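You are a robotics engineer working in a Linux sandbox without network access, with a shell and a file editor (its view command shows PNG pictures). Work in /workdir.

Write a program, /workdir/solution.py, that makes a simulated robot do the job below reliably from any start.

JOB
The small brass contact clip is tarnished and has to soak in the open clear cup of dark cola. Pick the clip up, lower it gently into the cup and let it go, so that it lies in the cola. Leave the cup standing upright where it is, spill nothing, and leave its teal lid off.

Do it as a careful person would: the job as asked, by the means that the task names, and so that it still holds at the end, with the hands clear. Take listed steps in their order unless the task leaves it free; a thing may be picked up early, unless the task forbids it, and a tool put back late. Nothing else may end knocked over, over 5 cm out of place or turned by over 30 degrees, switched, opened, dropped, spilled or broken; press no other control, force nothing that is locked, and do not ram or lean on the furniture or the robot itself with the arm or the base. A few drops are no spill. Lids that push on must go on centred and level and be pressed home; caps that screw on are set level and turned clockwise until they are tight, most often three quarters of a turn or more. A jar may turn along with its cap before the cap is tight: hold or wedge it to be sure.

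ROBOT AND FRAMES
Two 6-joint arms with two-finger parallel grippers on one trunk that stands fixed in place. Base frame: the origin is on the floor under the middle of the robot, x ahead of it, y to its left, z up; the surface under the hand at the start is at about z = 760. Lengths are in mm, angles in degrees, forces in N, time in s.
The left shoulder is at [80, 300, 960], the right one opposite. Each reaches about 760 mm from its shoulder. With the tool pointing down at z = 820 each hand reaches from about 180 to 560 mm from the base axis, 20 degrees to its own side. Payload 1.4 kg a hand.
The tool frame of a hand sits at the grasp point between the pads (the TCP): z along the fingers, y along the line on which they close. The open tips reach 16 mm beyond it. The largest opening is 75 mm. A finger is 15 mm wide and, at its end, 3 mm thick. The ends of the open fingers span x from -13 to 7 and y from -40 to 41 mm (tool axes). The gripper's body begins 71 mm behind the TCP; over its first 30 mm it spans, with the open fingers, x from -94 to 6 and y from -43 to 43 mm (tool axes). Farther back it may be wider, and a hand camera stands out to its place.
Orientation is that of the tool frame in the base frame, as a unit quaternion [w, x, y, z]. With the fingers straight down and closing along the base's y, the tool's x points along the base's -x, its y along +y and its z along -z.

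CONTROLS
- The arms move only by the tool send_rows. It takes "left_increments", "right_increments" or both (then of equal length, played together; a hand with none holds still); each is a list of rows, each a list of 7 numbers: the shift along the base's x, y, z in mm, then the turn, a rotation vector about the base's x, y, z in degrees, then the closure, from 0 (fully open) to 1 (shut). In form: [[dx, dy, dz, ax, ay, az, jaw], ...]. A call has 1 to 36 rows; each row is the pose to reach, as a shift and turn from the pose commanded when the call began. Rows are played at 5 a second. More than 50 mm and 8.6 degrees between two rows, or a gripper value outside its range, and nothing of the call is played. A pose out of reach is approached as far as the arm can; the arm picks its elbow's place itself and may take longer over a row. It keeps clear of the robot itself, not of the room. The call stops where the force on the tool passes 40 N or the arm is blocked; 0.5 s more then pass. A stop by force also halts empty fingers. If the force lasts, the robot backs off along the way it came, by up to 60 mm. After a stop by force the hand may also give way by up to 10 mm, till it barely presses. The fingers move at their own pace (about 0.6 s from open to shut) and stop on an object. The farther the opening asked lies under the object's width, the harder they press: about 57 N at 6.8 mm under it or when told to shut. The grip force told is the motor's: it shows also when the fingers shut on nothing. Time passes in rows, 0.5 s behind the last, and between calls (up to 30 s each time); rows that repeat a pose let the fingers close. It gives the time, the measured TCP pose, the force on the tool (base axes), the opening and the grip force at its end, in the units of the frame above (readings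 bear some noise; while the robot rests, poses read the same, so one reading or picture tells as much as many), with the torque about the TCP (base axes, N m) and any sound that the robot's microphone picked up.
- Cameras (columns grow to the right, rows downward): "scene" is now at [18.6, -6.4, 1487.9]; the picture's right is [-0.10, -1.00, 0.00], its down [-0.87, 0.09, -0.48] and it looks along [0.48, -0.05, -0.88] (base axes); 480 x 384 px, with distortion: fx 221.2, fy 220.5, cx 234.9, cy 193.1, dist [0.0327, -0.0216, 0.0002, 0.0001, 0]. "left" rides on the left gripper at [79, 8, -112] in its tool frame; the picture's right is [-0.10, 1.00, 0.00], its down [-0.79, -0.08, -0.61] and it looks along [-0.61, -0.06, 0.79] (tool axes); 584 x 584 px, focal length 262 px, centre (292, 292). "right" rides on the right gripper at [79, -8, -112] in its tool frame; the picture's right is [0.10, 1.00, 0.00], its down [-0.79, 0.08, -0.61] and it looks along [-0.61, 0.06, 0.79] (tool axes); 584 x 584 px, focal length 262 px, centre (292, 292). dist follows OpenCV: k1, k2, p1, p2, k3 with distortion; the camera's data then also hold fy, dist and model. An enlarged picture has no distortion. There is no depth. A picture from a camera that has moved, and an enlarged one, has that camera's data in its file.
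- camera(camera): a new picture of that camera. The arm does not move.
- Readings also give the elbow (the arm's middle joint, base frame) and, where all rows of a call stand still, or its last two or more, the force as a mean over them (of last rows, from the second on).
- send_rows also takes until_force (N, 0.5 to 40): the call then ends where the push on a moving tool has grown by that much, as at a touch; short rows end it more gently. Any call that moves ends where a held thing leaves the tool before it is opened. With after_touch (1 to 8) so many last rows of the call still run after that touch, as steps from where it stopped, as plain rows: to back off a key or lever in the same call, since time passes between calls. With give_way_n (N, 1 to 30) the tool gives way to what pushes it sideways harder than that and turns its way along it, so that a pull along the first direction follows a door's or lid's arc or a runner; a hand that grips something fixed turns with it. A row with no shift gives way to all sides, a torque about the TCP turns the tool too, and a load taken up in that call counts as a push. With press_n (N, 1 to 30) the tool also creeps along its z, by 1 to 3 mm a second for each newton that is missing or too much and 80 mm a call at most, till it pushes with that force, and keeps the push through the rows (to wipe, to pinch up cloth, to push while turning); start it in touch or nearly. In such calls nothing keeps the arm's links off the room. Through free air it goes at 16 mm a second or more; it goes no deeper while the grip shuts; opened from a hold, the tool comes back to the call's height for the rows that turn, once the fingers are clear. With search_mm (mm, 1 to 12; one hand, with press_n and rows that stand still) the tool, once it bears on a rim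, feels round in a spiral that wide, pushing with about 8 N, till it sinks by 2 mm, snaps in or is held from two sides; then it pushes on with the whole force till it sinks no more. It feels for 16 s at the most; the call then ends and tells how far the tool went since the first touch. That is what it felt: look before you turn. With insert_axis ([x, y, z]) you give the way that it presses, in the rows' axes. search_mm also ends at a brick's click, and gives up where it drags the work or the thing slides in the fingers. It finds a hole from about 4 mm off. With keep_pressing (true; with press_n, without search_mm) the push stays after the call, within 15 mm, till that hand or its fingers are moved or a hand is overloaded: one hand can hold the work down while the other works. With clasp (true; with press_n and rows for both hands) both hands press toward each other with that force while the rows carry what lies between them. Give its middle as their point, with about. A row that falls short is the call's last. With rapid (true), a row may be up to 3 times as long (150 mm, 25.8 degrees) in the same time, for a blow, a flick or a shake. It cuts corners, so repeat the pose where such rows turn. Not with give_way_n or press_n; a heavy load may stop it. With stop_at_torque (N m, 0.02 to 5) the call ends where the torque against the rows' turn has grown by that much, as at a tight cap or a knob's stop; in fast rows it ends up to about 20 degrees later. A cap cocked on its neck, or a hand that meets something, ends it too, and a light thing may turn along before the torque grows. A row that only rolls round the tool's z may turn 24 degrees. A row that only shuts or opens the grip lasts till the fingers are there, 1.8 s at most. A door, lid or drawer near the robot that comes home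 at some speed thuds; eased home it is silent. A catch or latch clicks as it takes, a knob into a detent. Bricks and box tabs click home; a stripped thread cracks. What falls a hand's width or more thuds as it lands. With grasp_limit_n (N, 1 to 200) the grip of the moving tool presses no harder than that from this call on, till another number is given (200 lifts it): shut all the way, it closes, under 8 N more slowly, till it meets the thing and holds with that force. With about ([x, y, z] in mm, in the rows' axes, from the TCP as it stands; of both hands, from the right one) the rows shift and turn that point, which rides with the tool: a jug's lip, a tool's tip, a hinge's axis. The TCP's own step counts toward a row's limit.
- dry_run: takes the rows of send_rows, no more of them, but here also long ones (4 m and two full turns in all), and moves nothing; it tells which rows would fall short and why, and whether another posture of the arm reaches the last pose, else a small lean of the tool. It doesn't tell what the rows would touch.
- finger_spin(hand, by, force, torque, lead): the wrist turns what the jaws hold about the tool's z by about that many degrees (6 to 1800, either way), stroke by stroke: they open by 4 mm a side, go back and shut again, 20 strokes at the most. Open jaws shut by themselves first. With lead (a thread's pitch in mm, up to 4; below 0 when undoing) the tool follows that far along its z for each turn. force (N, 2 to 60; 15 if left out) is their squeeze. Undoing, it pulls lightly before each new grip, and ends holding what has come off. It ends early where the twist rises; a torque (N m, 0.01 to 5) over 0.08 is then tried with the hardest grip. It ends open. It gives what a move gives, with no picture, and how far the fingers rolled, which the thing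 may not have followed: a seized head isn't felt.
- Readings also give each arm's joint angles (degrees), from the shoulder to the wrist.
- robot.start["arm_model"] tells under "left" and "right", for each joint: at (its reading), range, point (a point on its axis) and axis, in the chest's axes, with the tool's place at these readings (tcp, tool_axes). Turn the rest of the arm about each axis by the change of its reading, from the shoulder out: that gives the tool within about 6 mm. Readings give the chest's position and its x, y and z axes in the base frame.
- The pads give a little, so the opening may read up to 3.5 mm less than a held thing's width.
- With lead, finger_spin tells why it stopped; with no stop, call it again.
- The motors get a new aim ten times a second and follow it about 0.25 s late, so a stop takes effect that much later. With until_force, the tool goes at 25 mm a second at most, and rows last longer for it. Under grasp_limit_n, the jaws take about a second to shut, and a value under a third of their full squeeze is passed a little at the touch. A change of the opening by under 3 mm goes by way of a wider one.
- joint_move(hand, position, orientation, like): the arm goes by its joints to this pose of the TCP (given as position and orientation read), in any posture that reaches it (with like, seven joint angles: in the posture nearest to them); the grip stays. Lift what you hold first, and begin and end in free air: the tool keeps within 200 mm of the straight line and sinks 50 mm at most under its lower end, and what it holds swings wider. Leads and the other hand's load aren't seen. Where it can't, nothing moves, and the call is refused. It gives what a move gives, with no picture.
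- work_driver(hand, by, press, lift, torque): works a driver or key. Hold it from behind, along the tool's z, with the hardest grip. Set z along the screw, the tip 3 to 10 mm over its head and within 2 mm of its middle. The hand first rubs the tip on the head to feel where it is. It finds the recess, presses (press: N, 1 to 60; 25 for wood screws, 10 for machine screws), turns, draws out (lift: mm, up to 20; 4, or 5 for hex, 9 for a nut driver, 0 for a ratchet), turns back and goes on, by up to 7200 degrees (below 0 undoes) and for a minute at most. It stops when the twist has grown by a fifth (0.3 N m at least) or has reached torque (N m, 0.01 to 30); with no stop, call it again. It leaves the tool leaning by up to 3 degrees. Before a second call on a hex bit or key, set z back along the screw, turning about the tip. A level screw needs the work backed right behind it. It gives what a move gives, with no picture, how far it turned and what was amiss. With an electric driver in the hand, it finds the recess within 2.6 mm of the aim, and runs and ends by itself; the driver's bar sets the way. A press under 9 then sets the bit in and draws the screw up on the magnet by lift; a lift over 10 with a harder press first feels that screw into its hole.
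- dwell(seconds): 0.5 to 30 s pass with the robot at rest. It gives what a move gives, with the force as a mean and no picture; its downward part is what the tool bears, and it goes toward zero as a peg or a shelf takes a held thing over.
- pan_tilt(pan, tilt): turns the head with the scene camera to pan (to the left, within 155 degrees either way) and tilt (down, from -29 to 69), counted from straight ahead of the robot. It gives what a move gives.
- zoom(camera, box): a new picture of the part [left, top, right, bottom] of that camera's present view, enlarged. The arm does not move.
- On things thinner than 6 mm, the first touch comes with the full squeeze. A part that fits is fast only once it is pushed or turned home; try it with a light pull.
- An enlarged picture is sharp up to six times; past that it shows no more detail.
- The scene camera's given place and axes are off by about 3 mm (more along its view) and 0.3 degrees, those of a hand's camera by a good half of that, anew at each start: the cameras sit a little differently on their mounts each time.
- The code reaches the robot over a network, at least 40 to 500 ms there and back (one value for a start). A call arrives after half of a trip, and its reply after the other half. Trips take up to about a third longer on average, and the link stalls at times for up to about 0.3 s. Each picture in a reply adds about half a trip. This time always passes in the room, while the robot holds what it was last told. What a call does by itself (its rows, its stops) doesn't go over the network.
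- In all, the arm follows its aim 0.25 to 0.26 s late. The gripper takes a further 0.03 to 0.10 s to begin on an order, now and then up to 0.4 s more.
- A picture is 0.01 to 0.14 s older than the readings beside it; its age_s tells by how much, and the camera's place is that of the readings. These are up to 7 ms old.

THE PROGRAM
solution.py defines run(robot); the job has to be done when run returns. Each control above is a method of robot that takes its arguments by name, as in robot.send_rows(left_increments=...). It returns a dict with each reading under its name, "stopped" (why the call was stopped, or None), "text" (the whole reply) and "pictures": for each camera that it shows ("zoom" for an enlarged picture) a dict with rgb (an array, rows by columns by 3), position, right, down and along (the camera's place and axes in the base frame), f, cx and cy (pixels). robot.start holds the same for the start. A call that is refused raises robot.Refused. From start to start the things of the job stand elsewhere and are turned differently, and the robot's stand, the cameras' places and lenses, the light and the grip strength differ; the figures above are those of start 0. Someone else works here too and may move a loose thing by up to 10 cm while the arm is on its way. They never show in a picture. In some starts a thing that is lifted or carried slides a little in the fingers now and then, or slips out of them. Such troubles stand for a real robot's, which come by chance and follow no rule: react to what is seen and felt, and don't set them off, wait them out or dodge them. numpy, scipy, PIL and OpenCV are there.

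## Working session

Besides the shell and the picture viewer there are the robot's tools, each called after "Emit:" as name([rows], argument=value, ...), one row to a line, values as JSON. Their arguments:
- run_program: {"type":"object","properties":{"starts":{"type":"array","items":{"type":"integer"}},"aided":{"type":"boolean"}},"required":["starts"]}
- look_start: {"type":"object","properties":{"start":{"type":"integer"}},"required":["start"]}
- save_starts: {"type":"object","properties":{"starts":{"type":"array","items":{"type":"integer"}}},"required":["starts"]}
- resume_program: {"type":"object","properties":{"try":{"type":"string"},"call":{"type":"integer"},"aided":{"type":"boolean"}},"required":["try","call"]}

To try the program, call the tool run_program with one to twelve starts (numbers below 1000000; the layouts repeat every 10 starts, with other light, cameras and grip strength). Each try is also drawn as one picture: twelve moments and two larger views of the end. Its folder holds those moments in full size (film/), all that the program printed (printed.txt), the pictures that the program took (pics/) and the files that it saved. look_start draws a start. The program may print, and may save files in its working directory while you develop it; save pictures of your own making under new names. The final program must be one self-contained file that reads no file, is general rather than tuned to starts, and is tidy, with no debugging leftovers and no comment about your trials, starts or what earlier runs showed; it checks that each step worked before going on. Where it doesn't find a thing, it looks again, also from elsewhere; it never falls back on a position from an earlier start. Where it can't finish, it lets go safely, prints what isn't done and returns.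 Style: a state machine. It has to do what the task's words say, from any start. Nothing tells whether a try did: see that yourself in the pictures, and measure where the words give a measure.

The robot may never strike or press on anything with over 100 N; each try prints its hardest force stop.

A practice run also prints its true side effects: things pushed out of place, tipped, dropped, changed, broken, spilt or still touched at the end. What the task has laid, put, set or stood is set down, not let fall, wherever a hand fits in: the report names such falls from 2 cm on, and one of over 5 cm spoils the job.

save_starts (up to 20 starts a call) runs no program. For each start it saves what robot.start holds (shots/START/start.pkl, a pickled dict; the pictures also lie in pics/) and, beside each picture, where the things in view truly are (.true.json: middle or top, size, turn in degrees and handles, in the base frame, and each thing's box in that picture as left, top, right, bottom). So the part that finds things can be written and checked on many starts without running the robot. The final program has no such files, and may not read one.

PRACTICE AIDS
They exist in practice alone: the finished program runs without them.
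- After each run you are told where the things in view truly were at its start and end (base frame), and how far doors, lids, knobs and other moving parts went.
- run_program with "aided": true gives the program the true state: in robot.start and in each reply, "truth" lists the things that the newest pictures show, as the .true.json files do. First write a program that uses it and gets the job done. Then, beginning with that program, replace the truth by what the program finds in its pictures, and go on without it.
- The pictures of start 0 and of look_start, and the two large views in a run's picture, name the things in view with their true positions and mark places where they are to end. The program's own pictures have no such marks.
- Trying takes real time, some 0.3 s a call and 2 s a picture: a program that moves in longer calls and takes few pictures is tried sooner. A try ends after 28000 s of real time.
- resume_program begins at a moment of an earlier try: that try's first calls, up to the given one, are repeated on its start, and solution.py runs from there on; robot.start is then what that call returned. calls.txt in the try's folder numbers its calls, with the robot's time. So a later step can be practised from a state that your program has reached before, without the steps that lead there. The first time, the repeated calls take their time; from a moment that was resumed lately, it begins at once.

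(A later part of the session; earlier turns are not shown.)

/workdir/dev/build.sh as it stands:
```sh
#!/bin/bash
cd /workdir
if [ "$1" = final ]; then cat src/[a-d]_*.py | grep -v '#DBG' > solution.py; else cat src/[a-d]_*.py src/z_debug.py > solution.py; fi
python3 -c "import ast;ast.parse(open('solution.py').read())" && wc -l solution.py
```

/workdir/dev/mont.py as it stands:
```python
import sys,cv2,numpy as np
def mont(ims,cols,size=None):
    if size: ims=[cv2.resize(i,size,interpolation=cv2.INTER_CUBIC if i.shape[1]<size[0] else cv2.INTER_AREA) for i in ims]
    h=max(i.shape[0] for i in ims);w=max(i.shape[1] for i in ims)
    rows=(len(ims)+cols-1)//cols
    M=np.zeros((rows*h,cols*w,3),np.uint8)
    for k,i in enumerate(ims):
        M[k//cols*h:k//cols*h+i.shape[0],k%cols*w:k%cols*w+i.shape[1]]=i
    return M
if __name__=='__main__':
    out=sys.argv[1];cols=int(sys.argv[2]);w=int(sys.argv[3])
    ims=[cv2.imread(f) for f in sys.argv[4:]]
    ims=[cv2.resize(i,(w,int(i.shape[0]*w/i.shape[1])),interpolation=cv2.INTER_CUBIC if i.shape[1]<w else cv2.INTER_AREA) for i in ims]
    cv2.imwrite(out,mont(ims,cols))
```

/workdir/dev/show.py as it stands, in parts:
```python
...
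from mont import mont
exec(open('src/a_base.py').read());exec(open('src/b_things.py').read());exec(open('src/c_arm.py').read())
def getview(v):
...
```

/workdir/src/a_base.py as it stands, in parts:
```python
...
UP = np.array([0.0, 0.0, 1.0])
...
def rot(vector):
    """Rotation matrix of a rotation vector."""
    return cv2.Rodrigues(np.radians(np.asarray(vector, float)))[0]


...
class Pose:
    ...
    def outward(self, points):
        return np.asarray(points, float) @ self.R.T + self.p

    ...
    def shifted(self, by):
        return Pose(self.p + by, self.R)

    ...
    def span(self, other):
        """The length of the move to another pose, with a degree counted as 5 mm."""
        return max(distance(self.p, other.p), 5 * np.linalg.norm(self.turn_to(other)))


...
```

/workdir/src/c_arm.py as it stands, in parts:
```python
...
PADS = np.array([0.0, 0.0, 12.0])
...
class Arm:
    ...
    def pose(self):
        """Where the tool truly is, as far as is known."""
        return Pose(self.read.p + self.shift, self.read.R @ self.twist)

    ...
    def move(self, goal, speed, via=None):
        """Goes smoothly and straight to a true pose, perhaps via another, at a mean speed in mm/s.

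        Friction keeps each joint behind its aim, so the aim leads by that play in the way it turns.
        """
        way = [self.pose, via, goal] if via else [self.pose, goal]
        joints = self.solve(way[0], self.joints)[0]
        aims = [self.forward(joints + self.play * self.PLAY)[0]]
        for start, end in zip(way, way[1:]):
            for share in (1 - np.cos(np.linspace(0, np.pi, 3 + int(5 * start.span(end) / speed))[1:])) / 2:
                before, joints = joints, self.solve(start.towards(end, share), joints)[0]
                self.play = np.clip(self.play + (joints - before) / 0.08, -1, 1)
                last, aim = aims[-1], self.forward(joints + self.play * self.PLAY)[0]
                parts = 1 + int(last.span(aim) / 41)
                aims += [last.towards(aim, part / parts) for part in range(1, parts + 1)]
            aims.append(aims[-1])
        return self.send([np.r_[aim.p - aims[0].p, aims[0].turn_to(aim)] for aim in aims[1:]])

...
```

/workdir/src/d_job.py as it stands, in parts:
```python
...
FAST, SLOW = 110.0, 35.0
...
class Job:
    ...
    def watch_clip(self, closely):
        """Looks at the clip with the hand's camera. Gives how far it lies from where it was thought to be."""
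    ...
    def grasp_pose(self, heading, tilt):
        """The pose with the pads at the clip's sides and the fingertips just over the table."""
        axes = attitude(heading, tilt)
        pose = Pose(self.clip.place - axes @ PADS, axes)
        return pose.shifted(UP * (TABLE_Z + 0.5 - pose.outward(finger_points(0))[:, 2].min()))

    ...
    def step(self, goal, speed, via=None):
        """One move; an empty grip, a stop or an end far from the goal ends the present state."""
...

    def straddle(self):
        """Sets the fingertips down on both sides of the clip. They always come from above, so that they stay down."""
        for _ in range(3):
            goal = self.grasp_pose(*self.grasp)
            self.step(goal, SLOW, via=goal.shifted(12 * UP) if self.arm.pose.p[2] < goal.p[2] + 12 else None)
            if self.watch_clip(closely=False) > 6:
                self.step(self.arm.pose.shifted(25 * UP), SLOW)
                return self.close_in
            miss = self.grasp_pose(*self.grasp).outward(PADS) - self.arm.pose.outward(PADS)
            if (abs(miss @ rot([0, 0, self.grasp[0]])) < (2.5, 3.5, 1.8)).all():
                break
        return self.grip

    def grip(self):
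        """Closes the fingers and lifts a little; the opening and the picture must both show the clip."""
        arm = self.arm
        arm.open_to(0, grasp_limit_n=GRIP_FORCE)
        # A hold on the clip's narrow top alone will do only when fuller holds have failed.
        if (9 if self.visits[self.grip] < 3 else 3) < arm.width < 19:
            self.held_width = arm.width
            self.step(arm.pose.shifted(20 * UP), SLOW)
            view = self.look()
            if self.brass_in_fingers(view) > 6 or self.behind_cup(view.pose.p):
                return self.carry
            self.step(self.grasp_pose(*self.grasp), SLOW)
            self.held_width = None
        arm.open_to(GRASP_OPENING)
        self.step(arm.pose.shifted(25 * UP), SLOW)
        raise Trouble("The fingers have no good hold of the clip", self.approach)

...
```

```bash
cd /workdir && cat src/b_things.py && cat src/z_debug.py
```

```text
# ------------------------------------------------------------------------------- the lap table

BOARD_UNDER, BOARD_TOP, CLUTTER_TOP = TABLE_Z + 25, TABLE_Z + 36, TABLE_Z + 70


class Board:
    """The pink lap table, whose top overhangs the table: its outline and the hinges under its corners."""

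    def __init__(self, outline):
        self.outline = outline
        corners = cv2.boxPoints(cv2.minAreaRect(outline))
        sides = [np.roll(corners, way, axis=0) - corners for way in (-1, 1)]
        self.hinges = corners + sum(48 * side / np.linalg.norm(side, axis=1, keepdims=True) for side in sides)
        self.hinge_inset = 15.0

    def depth(self, points):
        """How far points lie in from its edge; below zero outside."""
        return enclosed(self.outline, np.asarray(points)[..., :2])

    def inward(self, point):
        """The heading that leads in from the edge nearest to a point."""
        ring = circle((0, 0), 25, 0)
        return np.degrees(np.arctan2(*(self.depth(point + ring) @ ring)[1::-1]))

    def hides(self, view, pixel):
        """Whether a pixel shows the lap table or what lies on it."""
        return any(view.pose.p[2] > z and self.depth(view.on_plane(pixel, z)) > -2 for z in (BOARD_TOP, CLUTTER_TOP))


def find_board(views):
    """The lap table, or None. Later views overrule earlier ones."""
    corner, shape, step = np.array([100.0, -900.0]), (700, 900), 2.0
    masks = []
    for view in views:
        red, blue = view.colours()
        masks.append(((red > 0.12) & (blue > 0.04) & (view.rgb[..., 0] > 70)).astype(np.float32))
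    outlines = []
    for z in (BOARD_UNDER, BOARD_TOP):
        pink = np.zeros(shape, np.uint8)
        for view, mask in zip(views, masks):
            pixels = view.project(level_grid(corner, shape, step, z))
            pink = np.where(view.holds(pixels), sample(mask, pixels) > 0.5, pink)
        cells = max(blobs(cv2.morphologyEx(pink, cv2.MORPH_OPEN, np.ones((3, 3))) > 0, 30), key=len, default=[])
        if len(cells) < 500:
            return None
        outlines.append(hull_of(corner + step * cells[:, ::-1]))
    return Board(cv2.intersectConvexConvex(*outlines)[1][:, 0])


# ------------------------------------------------------------------------------------ the clip

CLIP_HULL = np.array([(side * x, y, z) for side in (-1, 1) for x, y, z in (
    (5.4, 7.1, 0), (5.4, 7.1, 4.3), (5.4, -7.2, 0), (4.9, -7.2, 6), (4.9, 1.5, 6), (1.9, -5.8, 11.1), (1.9, 0.2, 11.1))])
CLIP_Z = TABLE_Z + 5


def brass_patches(view):
    """The pixels of each yellowish patch that has a core of true brass colour."""
    red, blue = view.colours()
    core = (red > 0.02) & (blue < -0.5)
    gap = round(4.5 * view.focal[0] / max(view.pose.p[2] - TABLE_Z, 110))
    patches = blobs((red - blue > 0.4) & (red > -0.17) & (blue < -0.3), gap)
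    return [pixels for pixels in patches if core[tuple(pixels[:, ::-1].astype(int).T)].mean() > 0.15]


class Clip:
    """The clip on the table: its middle, the heading of its faces and its corners about the middle."""

    def __init__(self, view, pixels):
        fan = circle((0, 0), 1.0, 0, 24)[:, :2]
        seen = (pixels @ fan.T).max(0)
        place = view.on_plane((pixels.min(0) + pixels.max(0)) / 2, CLIP_Z)
        rests = [(self._laid(tumble, yaw), yaw, handicap) for yaw in range(0, 360, 4) for tumble, handicap in (
            ((0, 0, 0), 0.0), ((0, 90, 0), 0.15), ((0, -90, 0), 0.15), ((90, 0, 0), 0.15), ((180, 0, 0), 0.15))]
        shapes = np.array([rest[0] for rest in rests])
        gaps = seen - (view.project(shapes + place) @ fan.T).max(1)
        shifts = gaps @ fan / 12
        gaps -= shifts @ fan.T
        misfit = (gaps.std(1) + 0.5 * abs(gaps.mean(1))) / view.scale_at(place)
        best = np.argmin(misfit + [rest[2] for rest in rests])
        self.corners, self.yaw, _ = rests[best]
        self.misfit = misfit[best]
        self.place = view.on_plane(view.project(place) + shifts[best], CLIP_Z)

    @staticmethod
    def _laid(tumble, yaw):
        corners = CLIP_HULL @ rot(tumble).T
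        middle = (corners.min(0) + corners.max(0)) / 2
        return (corners - [*middle[:2], corners[:, 2].min() + CLIP_Z - TABLE_Z]) @ rot([0, 0, yaw]).T

    def width(self, heading):
        """Its width between jaws that face this heading."""
        return np.ptp(self.corners @ ahead(heading + 90))


def find_clip(view, board, near=None):
    """The brass thing of the clip's size that lies on the green table, or None."""
    green = (view.colours()[0] < -0.05).astype(np.float32)
    found = []
    for pixels in brass_patches(view):
        middle = (pixels.min(0) + pixels.max(0)) / 2
        place = view.on_plane(middle, CLIP_Z)
        scale = view.scale_at(place)
        size = np.ptp(pixels, axis=0).max() / scale
        if not (7 < size < 28 and len(pixels) > 25 * scale ** 2 and np.hypot(*place[:2]) < 950):
            continue
        if near is not None and distance(place, near) > 200:
            continue
        if (board and board.hides(view, middle)) or not view.holds(pixels, 1).all():
            continue
        in_shade = board and board.depth(place) > -15
        if not in_shade and sample(green, view.project(circle(place, 24, TABLE_Z))[None]).mean() < 0.25:
            continue
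        clip = Clip(view, pixels)
        if clip.misfit < 2.5:
            found.append((clip.misfit + (0 if near is None else distance(place, near) / 100), clip))
    return min(found, key=lambda entry: entry[0])[1] if found else None


# ------------------------------------------------------------------------------------- the cup

RIM_Z, RIM_INSIDE = TABLE_Z + 88, 39.0
COLA_Z, COLA_TOP, COLA_FOOT = TABLE_Z + 30.5, 35.0, 32.5


def fit_cup(view, centre, reach):
    """Fits the cola's outline and the cup's near rim. Gives the cup's axis and the fit's quality."""
    scale = view.scale_at([*centre, COLA_Z])
    rings = (COLA_FOOT, TABLE_Z + 2), (COLA_TOP, COLA_Z), (RIM_INSIDE, RIM_Z)
    foot, top, rim = (view.project(circle(centre, *ring)) for ring in rings)
    hull = hull_of(np.vstack([foot, top]))
    if view.holds(hull).mean() < 0.7:
        return centre, 0.0
    probes = hull.min(0) + np.ptp(hull, axis=0) * np.mgrid[0:1:22j, 0:1:22j].reshape(2, -1).T
    probes = probes[enclosed(hull, probes) > 3 * scale]
    bright = view.rgb.max(2)
    shades, in_rim = sample(bright, probes[None])[0], enclosed(rim, probes) / scale
    if (in_rim < -3).sum() < 10:
        return centre, 0.0
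    wall = max(np.median(shades[in_rim < -3]), 10)
    bare = (in_rim > 2).sum() > 8
    black = min(np.percentile(shades[in_rim > 2], 25), 0.7 * wall) if bare else 0.4 * wall
    outside = ramp(bright, 1.05 * wall, 1.5 * wall)
    walled = ramp(bright, 0.9 * black + 0.1 * wall, 0.1 * black + 0.9 * wall)
    keeps = ((enclosed(hull, foot) < 0.3) & (enclosed(rim, foot) < 0) & (np.arange(len(foot)) % 2 == 0),
             enclosed(hull, top) < 0.3, enclosed(top, rim) > 3 * scale)

    def outline(x):
        parts = []
        for image, ring, keep in zip((outside, outside, walled), rings, keeps):
            pixels = view.project(circle(x, *ring))
            if keep.any():
                parts.append((image, pixels[keep], normals_of(pixels, pixels.mean(0))[keep]))
        return parts

    return fit_outline(view, outline, centre, [max(2.0, r * scale) for r in (reach, 3.0, 2.0, 1.6)], 0.01)


def find_cup(view, board, near=None):
    """The axis of the upright cup with the cola, or None. It tries near and the darkest round patches."""
    corner, shape, step = TableMap.CORNER, (280, 430), 3.0
    grid = level_grid(corner, shape, step, COLA_Z)
    pixels = view.project(grid)
    light = np.log(sample(view.rgb.max(2), pixels) + 25.0).astype(np.float32)
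    radius = step * np.hypot(*np.mgrid[-15:16, -15:16])
    disc, ring = radius < COLA_TOP - 2, (radius > COLA_TOP + 2) & (radius < COLA_TOP + 10)
    score = cv2.filter2D(light, -1, ring / ring.sum() - disc / disc.sum())
    score *= view.holds(pixels, 5)
    if near is not None:
        score *= np.linalg.norm(grid[..., :2] - near, axis=-1) < 160
    tops = np.argwhere((score == cv2.dilate(score, np.ones((15, 15)))) & (score > 0.2))
    tops = grid[tuple(tops[np.argsort(-score[tuple(tops.T)])].T)]
    tops = [top[:2] for top in tops if not (board and board.hides(view, view.project(top)))][:5]
    for guess in ([] if near is None else [near]) + tops:
        for _ in range(5):
            centre, quality = fit_cup(view, guess, 8.0)
            if distance(centre, guess) < 0.7 or quality < 0.1:
                break
            guess = centre
        find_cup.dbg.append((guess, centre, quality))  #DBG
        if quality > 0.58:
            return centre
    return None
find_cup.dbg = []  #DBG


# debug
import pickle, time, traceback
np.set_printoptions(precision=1, suppress=True, linewidth=200)
_L = []
_V = []
def _log(*a): _L.append(' '.join(('%.1f' % x) if isinstance(x, (float, np.floating)) else str(x) for x in a))
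def _wrap(cls, name, after=None, before=None):
    f = getattr(cls, name)
    def g(self, *a, **k):
        if before: before(self, *a, **k)
        r = f(self, *a, **k)
        if after: after(self, r, *a, **k)
        return r
    g.__name__ = name
    setattr(cls, name, g)
for _n in 'survey search choose_arm approach close_in straddle grip carry lower release withdraw check give_up rake reseat'.split():
    if hasattr(Job, _n): _wrap(Job, _n, before=lambda s, _n=_n: _log('==', _n, s.grasp and np.array(s.grasp)))
def _take(s, r, reply): s.t = reply['time']; s.F = np.array(reply[s.side + '_wrist_force']); s.G = reply[s.side + '_grasp_force']
_wrap(Arm, 'take', _take)
_wrap(Arm, 'move', lambda s, r, goal, speed, via=None: _log('  move t', s.t, 'tip', goal.outward(TIP), 'err', s.tip - goal.outward(TIP), np.linalg.norm(s.pose.turn_to(goal)), 'w', s.width, 'F', s.F, r or ''))
_wrap(Arm, 'open_to', lambda s, r, o, **k: _log('  jaw', float(o), '->', s.width, 'G', s.G, r or ''))
def _look(s, v):
    _V.append(dict(rgb=v.rgb, cam=(v.pose.p, v.pose.R), tool=(s.arm.pose.p, s.arm.pose.R), f=v.focal, c=v.centre, w=s.arm.width, line=len(_L), cup=s.cup, clip=s.clip and s.clip.place))
    _log('  look', len(_V) - 1, s.located and s.map.dbg[0], 'shift', s.arm.shift, rotvec(s.arm.twist), 'tip', s.arm.tip)
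_wrap(Job, 'look', _look)
_wrap(Job, 'watch_clip', lambda s, r, **k: _log('    clip', s.clip.place[:2], s.clip.yaw, 'fit', s.clip.misfit, 'moved', r))
_wrap(Job, 'watch_cup', lambda s, r, v: _log('    cup', s.cup, 'q', 100 * find_cup.dbg[-1][2], 'moved', r))
_wrap(Job, 'brass_in_fingers', lambda s, r, v: _log('    brass', float(r)))
_wrap(Job, 'plan_rake', lambda s, r: _log('    rakeplan', r and (len(r[0]), r[1][:2], round(float(s.board.depth(r[1])))), 'depth', float(s.board.depth(s.clip.place))))
_wrap(Job, 'spot', lambda s, r, t: _log('    spot cup', s.cup, 'clip', s.clip and (s.clip.place[:2], s.clip.yaw)))
_wrap(Arm, '__init__', lambda s, r, *a: _log('mount', s.side, calibrate_mount.dbg[0], 100 * calibrate_mount.dbg[1]))
def setup(job): return job.survey
def run(robot):
    job = None
    try:
        job = Job(robot); job.run(setup(job))
    except Exception:
        _log(traceback.format_exc()); raise
    finally:
        open('log.txt', 'w').write('\n'.join(_L) + '\n')
        pickle.dump(dict(views=_V, board=job and job.board and job.board.outline, grey=job and job.map.grey), open('views.pkl', 'wb'))
```

```bash
cd /workdir && ls; ls runs 2>/dev/null | tail -5; cat dev/sum.py; find . -path '*017*' -name log.txt | head; 
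```

```text
dev
pics
runs
shots
solution.py
src
start0
016_start215
017_start115
017_start210
017_start214
017_start217
import sys,glob,re
for d in sorted(glob.glob(f'runs/{sys.argv[1]}_*'),key=lambda x:int(x.split('start')[1])):
    L=open(d+'/log.txt').read().split('\n');o=[]
    for l in L:
        if l.startswith('=='): o.append(l.split()[1][:6]+(l[l.index('['):].replace('.','').replace('  ',' ') if l.split()[1]=='grip' else ''))
        elif 'jaw' in l: o.append('w'+l.split()[3])
        elif 'brass' in l: o.append('b%d'%float(l.split()[1]))
        elif ' moved ' in l:
            m=l.split()[-1]
            if m=='None' or float(m)>2: o.append('<%s %s>'%(l.split()[0],m))
        elif l.startswith('  look') and l.split()[2]=='False': o.append('NOLOC')
        elif l.startswith('  move') and not l.rstrip().endswith(']'): o.append('STOP:'+l[l.rindex(']')+2:][:40])
        elif 'Error' in l: o.append(l)
    ws=[float(re.search(r' w (\S+)',l).group(1)) for l in L if l.startswith('  move')]
    n=[int(l.split()[2]) for l in L if l.startswith('  look') and l.split()[2]!='False']
    print(d[9:],' '.join(o),'| looks',len(n),'min',min(n,default=0))
./runs/017_start210/log.txt
./runs/017_start217/log.txt
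./runs/017_start115/log.txt
./runs/017_start214/log.txt
```

```bash
cd /workdir && cat runs/017_start217/log.txt | cut -c1-200 | tail -50; echo; grep -A12 '== straddle' runs/015_start206/log.txt | cut -c1-200; cat dev/drift.py
```

```text
  move t 63.0 tip [627.4 116.7 797. ] err [-0.  -0.2  0.2] 0.1 w 74.6 F [-2.7  1.2  1.3] 
  look 10 False shift [  9.1  -1.8 -21.3] [ 4.6  2.3 -2.8] tip [627.5 116.4 797.3]
  move t 70.1 tip [643.3 139.9 797. ] err [-0.8  0.3 -0.5] 0.6 w 74.7 F [-2.4  1.4  2.2] 
  move t 71.8 tip [654.9 157.9 797. ] err [-0.3 -0.9 -0.1] 0.3 w 74.7 F [-3.  -0.2  2.4] 
  move t 73.7 tip [665.7 176.6 797. ] err [ 1.   1.1 -0.4] 0.1 w 74.7 F [-2.8  0.2  3.3] 
  move t 75.6 tip [675.6 196.1 797. ] err [-0.1  0.9 -0.2] 0.3 w 74.7 F [-3.7 -0.8  3.3] 
  move t 77.5 tip [684.6 216.9 797. ] err [-0.6  0.2  0.1] 0.3 w 74.7 F [-4.   0.9  3.4] 
  move t 79.8 tip [692.1 239.2 797. ] err [ 0.8 -2.9  1.2] 0.3 w 74.7 F [-4.9  0.5  2.4] 
  move t 81.7 tip [666.8 229.4 798.2] err [2.4 1.3 2. ] 0.5 w 74.6 F [ 2.6 -0.4 -2.1] 
  look 11 86 shift [  5.3  -2.9 -20.5] [ 4.6  2.5 -1.3] tip [665.2 229.6 801. ]
    clip [642.4 246.1] 180 fit 0.5 moved 28.2
  move t 88.8 tip [665.2 229.6 919.9] err [-3.8 -0.1 -4.6] 0.5 w 74.9 F [ 1.  -0.1 -2.7] 
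== approach None
  move t 94.8 tip [629.1 247.5 885.3] err [-0.8  1.5 -3.3] 0.8 w 28.1 F [-13.7   1.3  -4.2] 
  look 12 61 shift [-10.   -4.7 -10.3] [-3.1  3.8 -0.2] tip [614.2 248.9 895.4]
    clip [642.8 246. ] 180 fit 0.6 moved 0.4
== close_in [ 0. 25.]
  move t 99.3 tip [644.5 246.  817.8] err [1.7 0.1 0.9] 0.3 w 28.1 F [-10.4  -0.3  -0.3] 
  look 13 75 shift [ -9.2  -6.7 -10.3] [-3.1  4.  -0.9] tip [646.6 244.4 818.9]
    clip [643.4 245.9] 184 fit 1.1 moved 0.7
  move t 101.3 tip [645.1 245.9 782.8] err [ -2.3  -1.1 -11.6] 1.1 w 28.1 F [10.1 -0.8 -0.3] 
  look 14 63 shift [ -7.6  -6.8 -10. ] [-3.   4.2 -0.9] tip [644.1 244.9 771.5]
    clip [644.6 246.4] 280 fit 1.0 moved 1.3
== straddle [-0. 25.]
  move t 103.9 tip [646.3 246.4 762.8] err [0.7 1.3 5.9] 0.8 w 28.1 F [5.2 0.  0.5] 
  look 15 65 shift [-6.7 -7.1 -9.4] [-2.9  4.2 -0.9] tip [647.5 247.6 769. ]
    clip [642.9 245.7] 184 fit 0.6 moved 1.8
  move t 106.8 tip [644.6 245.7 762.8] err [-0.5 -2.6  4.2] 0.6 w 28.1 F [-9.   0.9  0.4] 
  look 16 54 shift [-5.7 -4.7 -8.7] [-3.1  4.  -1.1] tip [644.5 245.6 767.4]
    clip [643.1 245.7] 188 fit 0.7 moved 0.2
  move t 109.8 tip [644.7 245.7 762.8] err [4.8 0.7 4.8] 0.9 w 28.1 F [1.3 1.  1.8] 
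  look 17 61 shift [-6.3 -4.5 -8.8] [-3.   4.1 -1.1] tip [648.4 246.9 767.4]
    clip [642.9 245.7] 184 fit 0.7 moved 0.1
== grip [-0. 25.]
  jaw 0.0 -> 6.1 G 18.7 
  jaw 28.0 -> 28.0 G 0.2 
  move t 117.5 tip [649.2 247.6 791.9] err [-2.6 -0.3 -3.8] 0.6 w 28.0 F [ 0.8  0.9 -1.2] 
Traceback (most recent call last):
  File "solution.py", line 1225, in run
    job = Job(robot); job.run(setup(job))
                              ~~~~~^^^^^
  File "solution.py", line 1237, in setup
    J.grip();a=J.arm;old=copy.copy(J.clip)
    ~~~~~~^^
  File "solution.py", line 1200, in g
    r = f(self, *a, **k)
  File "solution.py", line 1106, in grip
    raise Trouble("The fingers have no good hold of the clip", self.approach)
<run_path>.Trouble: The fingers have no good hold of the clip


== straddle [16. 20.]
  move t 17.2 tip [602.  183.1 762.3] err [-2.2  0.8 -1.7] 0.5 w 27.9 F [-5.7  0.7  2. ] 
  look 3 64 shift [-2.5  6.8 -3.6] [-1.6  1.3  4.8] tip [599.4 183.4 760.9]
    clip [600.4 182.7] 16 fit 0.6 moved 0.3
  move t 18.6 tip [601.8 183.1 762.3] err [ 1.7 -0.3 -1. ] 0.4 w 27.9 F [-4.9  1.   1.8] 
  look 4 70 shift [-2.7  6.5 -4. ] [-1.5  1.3  4.9] tip [603.  182.5 761. ]
    clip [600.8 182.8] 12 fit 0.5 moved 0.3
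  move t 20.1 tip [602.1 183.2 762.3] err [ 2.9  0.6 -0.2] 0.6 w 28.0 F [ 7.7 -2.  -0.6] 
  look 5 74 shift [-2.9  6.6 -5.1] [-1.6  1.4  4.8] tip [604.2 183.7 761. ]
    clip [600.6 182.9] 12 fit 0.5 moved 0.2
  move t 21.6 tip [601.9 183.2 762.3] err [-0.9 -0.3 -1.2] 0.3 w 28.0 F [ 8.4 -1.9 -0.5] 
  look 6 67 shift [-2.6  8.3 -5.1] [-1.6  1.4  4.7] tip [601.  184.4 760.9]
    clip [600.6 182.9] 12 fit 0.5 moved 0.0
import sys,glob,re,numpy as np
np.set_printoptions(precision=1,suppress=True)
def vec(l,k): return np.array(re.search(k+r' \[([^\]]*)\]',l).group(1).split(),float)
for r in sys.argv[1:]:
  for d in sorted(glob.glob(f'runs/{r}_*')):
    L=open(d+'/log.txt').read().split('\n');o=[]
    for i,l in enumerate(L):
        if l.startswith('== grip') and L[i+2].startswith('  move'):
            look=[x for x in L[:i] if x.startswith('  look')][-1];mv=[x for x in L[:i] if x.startswith('  move')][-1]
            k=max(j for j in range(i) if L[j].startswith('== straddle'))
            n=sum(x.startswith('  move') for x in L[k:i])
            o.append('n%d w%s drift %s lastF %s lift err %s'%(n,L[i+1].split()[3],vec(L[i+2],'tip')-[0,0,15]-vec(look,'tip'),vec(mv,'F'),vec(L[i+2],'err')))
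    print(d[5:],*o)
```

```bash
cd /workdir && python3 - <<'EOF'
import re
p='src/c_arm.py'; s=open(p).read()
old='''            for share in (1 - np.cos(np.linspace(0, np.pi, 3 + int(5 * start.span(end) / speed))[1:])) / 2:
'''
new='''            count = max(5, 2 + int(5 * start.span(end) / speed))
            for share in (1 - np.cos(np.linspace(0, np.pi, count + 1)[1:])) / 2:
'''
assert old in s; open(p,'w').write(s.replace(old,new))
p='src/d_job.py'; s=open(p).read()
old=s[s.index('    def straddle(self):'):s.index('    def grip(self):')]
new='''    def straddle(self):
        """Sets the fingertips down on both sides of the clip, always from above; aims lower where they stay high."""
        lower_by = 0.5
        for _ in range(5):
            goal = self.grasp_pose(*self.grasp).shifted(-lower_by * UP)
            self.step(goal, SLOW, via=goal.shifted(12 * UP) if self.arm.pose.p[2] < goal.p[2] + 12 else None)
            if self.watch_clip(closely=False) > 6:
                self.step(self.arm.pose.shifted(25 * UP), SLOW)
                return self.close_in
            miss = self.grasp_pose(*self.grasp).outward(PADS) - self.arm.pose.outward(PADS)
            if (abs(miss @ rot([0, 0, self.grasp[0]])) < (2.5, 3.5, 1.8)).all():
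                break
            lower_by = np.clip(lower_by - miss[2], 0, 6)
        return self.grip

'''
open(p,'w').write(s.replace(old,new))
EOF
dev/build.sh
```

```text
1233 solution.py
```

Emit:
run_program(starts=[300,301,302,303,304,305,306,307,308,309])

```text
start 300: the program ran to its end; ended at 51 s after 44 calls; force stops 0; side effects: none; picture: runs/018_start300/film.png
truly, at the start (base frame, mm): brass contact clip middle [599.0, 216.0, 765.0], turned 88.0 degrees; drinking cup middle [398.0, 121.0, 804.0], turned -64.0 degrees; triple socket middle [595.0, -177.0, 808.0], turned -17.0 degrees; socket lead middle [672.0, -286.0, 811.0]; cup lid middle [262.0, -78.0, 767.0], turned -45.0 degrees; socket lead middle [689.0, -255.0, 814.0]; switch module middle [705.0, -336.0, 811.0], turned -14.0 degrees; switch plate middle [730.0, -343.0, 803.0], turned -14.0 degrees; socket module middle [728.0, -198.0, 805.0], turned -40.0 degrees; twin socket module middle [743.0, -346.0, 812.0], turned -14.0 degrees; wire offcut middle [782.0, -250.0, 798.0]; insulating tape roll middle [722.0, 77.0, 821.0], turned -5.0 degrees; insulating tape roll middle [722.0, 77.0, 804.0], turned -45.0 degrees; lap table middle [778.0, -141.0, 778.0], turned -45.0 degrees; nipper pliers middle [828.0, -249.0, 809.0], turned -33.0 degrees; silver-side wire tail middle [769.0, -70.0, 823.0]
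truly, at the end (base frame, mm): drinking cup middle [398.0, 121.0, 804.0], turned -64.0 degrees; triple socket middle [595.0, -177.0, 808.0], turned -17.0 degrees; socket lead middle [672.0, -286.0, 811.0]; cup lid middle [262.0, -78.0, 767.0], turned -45.0 degrees; socket lead middle [689.0, -255.0, 814.0]; switch module middle [705.0, -336.0, 811.0], turned -14.0 degrees; jumper wire middle [717.0, -366.0, 824.0]; jumper wire middle [729.0, -350.0, 825.0]; switch plate middle [730.0, -343.0, 803.0], turned -14.0 degrees; socket module middle [728.0, -198.0, 805.0], turned -40.0 degrees; twin socket module middle [743.0, -346.0, 812.0], turned -14.0 degrees; wire offcut middle [782.0, -250.0, 798.0]; insulating tape roll middle [722.0, 77.0, 821.0], turned -5.0 degrees; insulating tape roll middle [722.0, 77.0, 804.0], turned -45.0 degrees; lap table middle [778.0, -141.0, 778.0], turned -45.0 degrees; nipper pliers middle [828.0, -249.0, 809.0], turned -33.0 degrees
Done: the clip was let go in the cola and the cup stands where it stood.

start 301: the program ran to its end; ended at 52 s after 41 calls; force stops 0; side effects: none; picture: runs/018_start301/film.png
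truly, at the start (base frame, mm): drinking cup middle [357.0, 37.0, 804.0], turned -94.0 degrees; triple socket middle [595.0, -177.0, 808.0], turned -17.0 degrees; cup lid middle [262.0, -78.0, 767.0], turned -45.0 degrees; socket lead middle [672.0, -286.0, 811.0]; socket lead middle [689.0, -255.0, 814.0]; switch module middle [705.0, -336.0, 811.0], turned -14.0 degrees; switch plate middle [730.0, -343.0, 803.0], turned -14.0 degrees; socket module middle [728.0, -198.0, 805.0], turned -40.0 degrees; twin socket module middle [743.0, -346.0, 812.0], turned -14.0 degrees; wire offcut middle [782.0, -250.0, 798.0]; insulating tape roll middle [722.0, 77.0, 821.0], turned -5.0 degrees; insulating tape roll middle [722.0, 77.0, 804.0], turned -45.0 degrees; lap table middle [778.0, -141.0, 778.0], turned -45.0 degrees; nipper pliers middle [828.0, -249.0, 809.0], turned -33.0 degrees; silver-side wire tail middle [769.0, -70.0, 823.0]
truly, at the end (base frame, mm): drinking cup middle [357.0, 37.0, 804.0], turned -94.0 degrees; triple socket middle [595.0, -177.0, 808.0], turned -17.0 degrees; cup lid middle [262.0, -78.0, 767.0], turned -45.0 degrees; socket lead middle [672.0, -286.0, 811.0]; socket lead middle [689.0, -255.0, 814.0]; switch module middle [705.0, -336.0, 811.0], turned -14.0 degrees; switch plate middle [730.0, -343.0, 803.0], turned -14.0 degrees; socket module middle [728.0, -198.0, 805.0], turned -40.0 degrees; twin socket module middle [743.0, -346.0, 812.0], turned -14.0 degrees; insulating tape roll middle [722.0, 77.0, 821.0], turned -5.0 degrees; wire offcut middle [782.0, -250.0, 798.0]; insulating tape roll middle [722.0, 77.0, 804.0], turned -45.0 degrees; lap table middle [778.0, -141.0, 778.0], turned -45.0 degrees; nipper pliers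 middle [828.0, -249.0, 809.0], turned -33.0 degrees
Done: the clip was let go in the cola and the cup stands where it stood.

start 302: the program ran to its end; ended at 63 s after 41 calls; force stops 0; side effects: none; picture: runs/018_start302/film.png
truly, at the start (base frame, mm): brass contact clip middle [453.0, 190.0, 765.0], turned 102.0 degrees; drinking cup middle [386.0, 98.0, 804.0], turned -164.0 degrees; triple socket middle [630.0, -142.0, 808.0], turned -17.0 degrees; cup lid middle [297.0, -42.0, 767.0], turned -45.0 degrees; socket lead middle [707.0, -251.0, 811.0]; socket lead middle [725.0, -220.0, 814.0]; switch module middle [740.0, -301.0, 811.0], turned -14.0 degrees; long screw middle [747.0, -186.0, 798.0], turned -51.0 degrees; switch plate middle [765.0, -307.0, 803.0], turned -14.0 degrees; twin socket module middle [778.0, -311.0, 812.0], turned -14.0 degrees; socket module middle [763.0, -163.0, 805.0], turned -40.0 degrees; insulating tape roll middle [757.0, 112.0, 821.0], turned -5.0 degrees; insulating tape roll middle [757.0, 112.0, 804.0], turned -45.0 degrees; wire offcut middle [817.0, -215.0, 798.0]
truly, at the end (base frame, mm): drinking cup middle [386.0, 98.0, 804.0], turned -164.0 degrees; triple socket middle [630.0, -142.0, 808.0], turned -17.0 degrees; cup lid middle [297.0, -42.0, 767.0], turned -45.0 degrees; socket lead middle [707.0, -251.0, 811.0]; socket lead middle [725.0, -220.0, 814.0]; switch module middle [740.0, -301.0, 811.0], turned -14.0 degrees; switch plate middle [765.0, -307.0, 803.0], turned -14.0 degrees; twin socket module middle [778.0, -311.0, 812.0], turned -14.0 degrees; socket module middle [763.0, -163.0, 805.0], turned -40.0 degrees; insulating tape roll middle [757.0, 112.0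, 821.0], turned -5.0 degrees; insulating tape roll middle [757.0, 112.0, 804.0], turned -45.0 degrees; wire offcut middle [817.0, -215.0, 798.0]; wire scrap middle [789.0, -477.0, 762.0]
Done: the clip was let go in the cola and the cup stands where it stood.

start 303: the program ran to its end; ended at 46 s after 43 calls; force stops 0; side effects: none; picture: runs/018_start303/film.png
truly, at the start (base frame, mm): brass contact clip middle [488.0, 219.0, 765.0], turned 109.0 degrees; drinking cup middle [421.0, 69.0, 804.0], turned -156.0 degrees; triple socket middle [595.0, -177.0, 808.0], turned -17.0 degrees; socket lead middle [672.0, -286.0, 811.0]; cup lid middle [262.0, -78.0, 767.0], turned -45.0 degrees; socket lead middle [689.0, -255.0, 814.0]; switch module middle [705.0, -336.0, 811.0], turned -14.0 degrees; long screw middle [712.0, -221.0, 798.0], turned -51.0 degrees; switch plate middle [730.0, -343.0, 803.0], turned -14.0 degrees; socket module middle [728.0, -198.0, 805.0], turned -40.0 degrees; twin socket module middle [743.0, -346.0, 812.0], turned -14.0 degrees; wire offcut middle [782.0, -250.0, 798.0]; insulating tape roll middle [722.0, 77.0, 821.0], turned -5.0 degrees; insulating tape roll middle [722.0, 77.0, 804.0], turned -45.0 degrees; lap table middle [778.0, -141.0, 778.0], turned -45.0 degrees; nipper pliers middle [828.0, -249.0, 809.0], turned -33.0 degrees
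truly, at the end (base frame, mm): drinking cup middle [421.0, 69.0, 804.0], turned -156.0 degrees; triple socket middle [595.0, -177.0, 808.0], turned -17.0 degrees; socket lead middle [672.0, -286.0, 811.0]; cup lid middle [262.0, -78.0, 767.0], turned -45.0 degrees; socket lead middle [689.0, -255.0, 814.0]; switch module middle [705.0, -336.0, 811.0], turned -14.0 degrees; jumper wire middle [717.0, -366.0, 824.0]; switch plate middle [730.0, -343.0, 803.0], turned -14.0 degrees; socket module middle [728.0, -198.0, 805.0], turned -40.0 degrees; twin socket module middle [743.0, -346.0, 812.0], turned -14.0 degrees; wire offcut middle [782.0, -250.0, 798.0]; insulating tape roll middle [722.0, 77.0, 821.0], turned -5.0 degrees; insulating tape roll middle [722.0, 77.0, 804.0], turned -45.0 degrees; lap table middle [778.0, -141.0, 778.0], turned -45.0 degrees; nipper pliers middle [828.0, -249.0, 809.0], turned -33.0 degrees; wire scrap middle [754.0, -513.0, 762.0]
Done: the clip was let go in the cola and the cup stands where it stood.

start 304: the program ran to its end; ended at 56 s after 48 calls; force stops 0; side effects: none; picture: runs/018_start304/film.png
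truly, at the start (base frame, mm): brass contact clip middle [660.0, 284.0, 765.0], turned -74.0 degrees; drinking cup middle [450.0, 174.0, 804.0], turned -2.0 degrees; cup lid middle [332.0, -7.0, 767.0], turned -45.0 degrees; triple socket middle [665.0, -106.0, 808.0], turned -17.0 degrees; socket lead middle [743.0, -215.0, 811.0]; switch module middle [776.0, -266.0, 811.0], turned -14.0 degrees; socket lead middle [760.0, -184.0, 814.0]; jumper wire middle [788.0, -295.0, 824.0]; jumper wire middle [799.0, -280.0, 825.0]; switch plate middle [800.0, -272.0, 803.0], turned -14.0 degrees; long screw middle [782.0, -151.0, 798.0], turned -51.0 degrees; twin socket module middle [813.0, -275.0, 812.0], turned -14.0 degrees; insulating tape roll middle [793.0, 147.0, 821.0], turned -5.0 degrees; insulating tape roll middle [792.0, 148.0, 804.0], turned -45.0 degrees; socket module middle [798.0, -127.0, 805.0], turned -40.0 degrees
truly, at the end (base frame, mm): drinking cup middle [450.0, 174.0, 804.0], turned -2.0 degrees; cup lid middle [332.0, -7.0, 767.0], turned -45.0 degrees; triple socket middle [665.0, -106.0, 808.0], turned -17.0 degrees; socket lead middle [743.0, -215.0, 811.0]; switch module middle [776.0, -266.0, 811.0], turned -14.0 degrees; socket lead middle [760.0, -184.0, 814.0]; jumper wire middle [788.0, -295.0, 824.0]; jumper wire middle [799.0, -280.0, 825.0]; switch plate middle [800.0, -272.0, 803.0], turned -14.0 degrees; twin socket module middle [813.0, -275.0, 812.0], turned -14.0 degrees; insulating tape roll middle [793.0, 147.0, 821.0], turned -5.0 degrees; insulating tape roll middle [792.0, 148.0, 804.0], turned -45.0 degrees; socket module middle [798.0, -127.0, 805.0], turned -40.0 degrees
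Done: the clip was let go in the cola and the cup stands where it stood.

start 305: the program ran to its end; ended at 51 s after 43 calls; force stops 0; side effects: none; picture: runs/018_start305/film.png
truly, at the start (base frame, mm): brass contact clip middle [606.0, 270.0, 765.0], turned -53.0 degrees; drinking cup middle [418.0, 142.0, 804.0], turned -103.0 degrees; triple socket middle [595.0, -177.0, 808.0], turned -17.0 degrees; cup lid middle [262.0, -78.0, 767.0], turned -45.0 degrees; socket lead middle [672.0, -286.0, 811.0]; socket lead middle [689.0, -255.0, 814.0]; switch module middle [705.0, -336.0, 811.0], turned -14.0 degrees; switch plate middle [730.0, -343.0, 803.0], turned -14.0 degrees; socket module middle [728.0, -198.0, 805.0], turned -40.0 degrees; twin socket module middle [743.0, -346.0, 812.0], turned -14.0 degrees; wire offcut middle [782.0, -250.0, 798.0]; insulating tape roll middle [722.0, 77.0, 821.0], turned -5.0 degrees; insulating tape roll middle [722.0, 77.0, 804.0], turned -45.0 degrees; lap table middle [778.0, -141.0, 778.0], turned -45.0 degrees; nipper pliers middle [828.0, -249.0, 809.0], turned -33.0 degrees; silver-side wire tail middle [769.0, -70.0, 823.0]
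truly, at the end (base frame, mm): drinking cup middle [418.0, 142.0, 804.0], turned -103.0 degrees; triple socket middle [595.0, -177.0, 808.0], turned -17.0 degrees; cup lid middle [262.0, -78.0, 767.0], turned -45.0 degrees; socket lead middle [672.0, -286.0, 811.0]; socket lead middle [689.0, -255.0, 814.0]; switch module middle [705.0, -336.0, 811.0], turned -14.0 degrees; jumper wire middle [717.0, -366.0, 824.0]; jumper wire middle [729.0, -350.0, 825.0]; switch plate middle [730.0, -343.0, 803.0], turned -14.0 degrees; socket module middle [728.0, -198.0, 805.0], turned -40.0 degrees; twin socket module middle [743.0, -346.0, 812.0], turned -14.0 degrees; wire offcut middle [782.0, -250.0, 798.0]; insulating tape roll middle [722.0, 77.0, 821.0], turned -5.0 degrees; insulating tape roll middle [722.0, 77.0, 804.0], turned -45.0 degrees; lap table middle [778.0, -141.0, 778.0], turned -45.0 degrees; nipper pliers middle [828.0, -249.0, 809.0], turned -33.0 degrees
Done: the clip was let go in the cola and the cup stands where it stood.

start 306: the program ran to its end; ended at 61 s after 45 calls; force stops 0; side effects: none; picture: runs/018_start306/film.png
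truly, at the start (base frame, mm): brass contact clip middle [601.0, 178.0, 765.0], turned 18.0 degrees; drinking cup middle [495.0, -4.0, 804.0], turned -64.0 degrees; cup lid middle [403.0, -78.0, 767.0], turned -45.0 degrees; triple socket middle [736.0, -177.0, 808.0], turned -17.0 degrees; socket lead middle [813.0, -286.0, 811.0]; socket lead middle [831.0, -255.0, 814.0]
truly, at the end (base frame, mm): drinking cup middle [495.0, -4.0, 804.0], turned -64.0 degrees; cup lid middle [403.0, -78.0, 767.0], turned -45.0 degrees; triple socket middle [736.0, -177.0, 808.0], turned -17.0 degrees; socket lead middle [813.0, -286.0, 811.0]; socket lead middle [831.0, -255.0, 814.0]
Done: the clip was let go in the cola and the cup stands where it stood.

start 307: the program ran to its end; ended at 68 s after 41 calls; force stops 0; side effects: none; picture: runs/018_start307/film.png
truly, at the start (base frame, mm): drinking cup middle [359.0, 62.0, 804.0], turned 24.0 degrees; triple socket middle [595.0, -177.0, 808.0], turned -17.0 degrees; socket lead middle [672.0, -286.0, 811.0]; cup lid middle [262.0, -78.0, 767.0], turned -45.0 degrees; socket lead middle [689.0, -255.0, 814.0]; switch module middle [705.0, -336.0, 811.0], turned -14.0 degrees; switch plate middle [730.0, -343.0, 803.0], turned -14.0 degrees; socket module middle [728.0, -198.0, 805.0], turned -40.0 degrees; twin socket module middle [743.0, -346.0, 812.0], turned -14.0 degrees; wire offcut middle [782.0, -250.0, 798.0]; insulating tape roll middle [722.0, 77.0, 821.0], turned -5.0 degrees; insulating tape roll middle [722.0, 77.0, 804.0], turned -45.0 degrees; lap table middle [778.0, -141.0, 778.0], turned -45.0 degrees; nipper pliers middle [828.0, -249.0, 809.0], turned -33.0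 degrees; silver-side wire tail middle [769.0, -70.0, 823.0]
truly, at the end (base frame, mm): drinking cup middle [359.0, 62.0, 804.0], turned 24.0 degrees; triple socket middle [595.0, -177.0, 808.0], turned -17.0 degrees; socket lead middle [672.0, -286.0, 811.0]; cup lid middle [262.0, -78.0, 767.0], turned -45.0 degrees; socket lead middle [689.0, -255.0, 814.0]; switch module middle [705.0, -336.0, 811.0], turned -14.0 degrees; switch plate middle [730.0, -343.0, 803.0], turned -14.0 degrees; socket module middle [728.0, -198.0, 805.0], turned -40.0 degrees; twin socket module middle [743.0, -346.0, 812.0], turned -14.0 degrees; insulating tape roll middle [722.0, 77.0, 821.0], turned -5.0 degrees; insulating tape roll middle [722.0, 77.0, 804.0], turned -45.0 degrees; lap table middle [778.0, -141.0, 778.0], turned -45.0 degrees; nipper pliers middle [828.0, -249.0, 809.0], turned -33.0 degrees; wire scrap middle [754.0, -513.0, 762.0]
Done: the clip was let go in the cola and the cup stands where it stood.

start 308: the program ran to its end; ended at 53 s after 43 calls; force stops 0; side effects: none; picture: runs/018_start308/film.png
truly, at the start (base frame, mm): drinking cup middle [542.0, 74.0, 804.0], turned 58.0 degrees; cup lid middle [403.0, -78.0, 767.0], turned -45.0 degrees; triple socket middle [736.0, -177.0, 808.0], turned -17.0 degrees; socket lead middle [831.0, -255.0, 814.0]
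truly, at the end (base frame, mm): drinking cup middle [542.0, 74.0, 804.0], turned 59.0 degrees; cup lid middle [403.0, -78.0, 767.0], turned -45.0 degrees; triple socket middle [736.0, -177.0, 808.0], turned -17.0 degrees; socket lead middle [813.0, -286.0, 811.0]; socket lead middle [831.0, -255.0, 814.0]
truly, parts that move: folding leg turns from 0 (shut) to 100 (open) degrees: 0 at the start, 0 to 0 on the way, 0 at the end
Done: the clip was let go in the cola and the cup stands where it stood.

start 309: the program ran to its end; ended at 63 s after 51 calls; force stops 0; side effects: none; picture: runs/018_start309/film.png
truly, at the start (base frame, mm): drinking cup middle [407.0, 64.0, 804.0], turned -66.0 degrees; triple socket middle [595.0, -177.0, 808.0], turned -17.0 degrees; socket lead middle [672.0, -286.0, 811.0]; cup lid middle [262.0, -78.0, 767.0], turned -45.0 degrees; socket lead middle [689.0, -255.0, 814.0]; switch module middle [705.0, -336.0, 811.0], turned -14.0 degrees; jumper wire middle [717.0, -366.0, 824.0]; jumper wire middle [729.0, -350.0, 825.0]; switch plate middle [730.0, -343.0, 803.0], turned -14.0 degrees; socket module middle [728.0, -198.0, 805.0], turned -40.0 degrees; twin socket module middle [743.0, -346.0, 812.0], turned -14.0 degrees; wire offcut middle [782.0, -250.0, 798.0]; insulating tape roll middle [722.0, 77.0, 821.0], turned -5.0 degrees; insulating tape roll middle [722.0, 77.0, 804.0], turned -45.0 degrees; lap table middle [778.0, -141.0, 778.0], turned -45.0 degrees; nipper pliers middle [828.0, -249.0, 809.0], turned -33.0 degrees
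truly, at the end (base frame, mm): drinking cup middle [407.0, 64.0, 804.0], turned -66.0 degrees; triple socket middle [595.0, -177.0, 808.0], turned -17.0 degrees; socket lead middle [672.0, -286.0, 811.0]; cup lid middle [262.0, -78.0, 767.0], turned -45.0 degrees; socket lead middle [689.0, -255.0, 814.0]; switch module middle [705.0, -336.0, 811.0], turned -14.0 degrees; switch plate middle [730.0, -343.0, 803.0], turned -14.0 degrees; socket module middle [728.0, -198.0, 805.0], turned -40.0 degrees; twin socket module middle [743.0, -346.0, 812.0], turned -14.0 degrees; insulating tape roll middle [722.0, 77.0, 821.0], turned -5.0 degrees; wire offcut middle [782.0, -250.0, 798.0]; insulating tape roll middle [722.0, 77.0, 804.0], turned -45.0 degrees; lap table middle [778.0, -141.0, 778.0], turned -45.0 degrees; nipper pliers middle [828.0, -249.0, 809.0], turned -33.0 degrees; wire scrap middle [754.0, -513.0, 762.0]; silver-side wire tail middle [769.0, -70.0, 823.0]
Done: the clip was let go in the cola and the cup stands where it stood.
```

```bash
cd /workdir && python3 dev/sum.py 018; python3 dev/drift.py 018; cat dev/show.py
```

```text
start300 survey choose approa close_ <clip 83.2> close_ <clip 2.1> stradd grip[24 35] w11.1 b122 carry lower releas w15.3 b0 withdr check | looks 12 min 32
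start301 survey choose approa close_ stradd grip[-12 20] w13.6 b158 carry lower releas w18.6 b0 withdr check | looks 11 min 91
start302 survey choose approa close_ stradd grip[18 10] w11.0 b178 carry lower releas w15.3 b0 withdr check | looks 11 min 41
start303 survey choose approa close_ stradd grip[22 20] w11.1 b113 carry lower releas w20.0 b0 withdr check | looks 12 min 60
start304 survey choose approa close_ stradd grip[14 30] w11.3 b171 carry lower releas w16.1 b0 withdr check | looks 12 min 31
start305 survey choose approa close_ stradd grip[38 20] w11.0 b161 carry lower releas w15.0 b0 withdr check | looks 12 min 50
start306 survey choose approa close_ stradd grip[16 20] w13.5 b173 carry lower releas w17.7 b0 withdr check | looks 13 min 57
start307 survey choose approa close_ stradd grip[22 20] w11.0 b166 carry lower releas w16.2 b0 withdr check | looks 11 min 88
start308 survey choose approa close_ <clip 2.4> stradd grip[-62 25] w11.0 b144 carry lower releas w14.9 b0 withdr check | looks 12 min 71
start309 survey choose approa close_ <clip 73.9> close_ stradd grip[-108  30] w13.7 b176 carry lower releas w18.6 b0 withdr check | looks 13 min 52
018_start300 n1 w11.1 drift [ 2.  -0.2  5.2] lastF [-8.1  0.   3. ] lift err [-1.7  0.7 -3.6]
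018_start301 n1 w13.6 drift [0.9 0.8 4.3] lastF [-0.2  0.3  1.9] lift err [-0.5  0.5 -0.6]
018_start302 n1 w11.0 drift [ 1.  -1.1  4.8] lastF [-3.7  0.4  2.8] lift err [-0.1  0.5 -1.4]
018_start303 n1 w11.1 drift [0.1 0.4 4.7] lastF [0.1 0.1 3.2] lift err [ 0.6 -0.8 -2.7]
018_start304 n2 w11.3 drift [1.5 0.  5.2] lastF [ 2.6 -0.9  5.4] lift err [ -3.4  -0.3 -10.2]
018_start305 n2 w11.0 drift [1.4 0.1 5. ] lastF [0.6 0.2 2.9] lift err [ 0.5 -0.2 -2.9]
018_start306 n2 w13.5 drift [ 1.6 -0.2  5. ] lastF [1.8 0.  3.2] lift err [-1.7  0.5 -8.2]
018_start307 n1 w11.0 drift [1.1 0.3 5.2] lastF [-1.5  0.4  2.3] lift err [-0.   0.7 -0.6]
018_start308 n2 w11.0 drift [ 0.6 -1.4  4.8] lastF [-1.8  0.8  3.2] lift err [-2.1  0.  -6.3]
018_start309 n1 w13.7 drift [-0.6 -1.2  5.5] lastF [-0.5  0.   1.6] lift err [ 0.3 -0.9  1.5]
import sys,pickle,cv2,numpy as np
sys.path.insert(0,'dev')
from mont import mont
exec(open('src/a_base.py').read());exec(open('src/b_things.py').read());exec(open('src/c_arm.py').read())
def getview(v):
    V=View.__new__(View);V.rgb=v['rgb'];V.pose=V.stated=Pose(*v['cam']);V.focal=v['f'];V.centre=v['c'];V.radial=np.zeros(2);V.size=np.array(V.rgb.shape[1::-1]);return V
if __name__=='__main__':
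    half=int(sys.argv[1]);cols=int(sys.argv[2]);ims=[]
    for a in sys.argv[3:]:
        run,idx=a.split(':');D=pickle.load(open(f'runs/{run}/views.pkl','rb'))
        for i in idx.split(','):
            v=D['views'][int(i)];V=getview(v);T=Pose(*v['tool']);u=V.project(T.outward(PADS));k=180/half
            x0,y0=u-half
            im=cv2.warpAffine(v['rgb'][...,::-1].copy(),np.array([[k,0,-x0*k],[0,k,-y0*k]]),(360,360),flags=cv2.INTER_CUBIC)
            im=(255*(im/255.)**.75).astype(np.uint8)
            if T.p[2]>790 and v['cup'] is not None:
                for p in V.project(circle(v['cup'],RIM_INSIDE,RIM_Z)): cv2.circle(im,tuple(((p-[x0,y0])*k).round().astype(int)),1,(0,0,255),-1)
            im=im[::-1,::-1].copy()
            cv2.putText(im,f'{run[4:]}:{i}',(3,14),0,.5,(0,255,255));ims.append(im)
    cv2.imwrite('dev/m1.png',mont(ims,cols))
```

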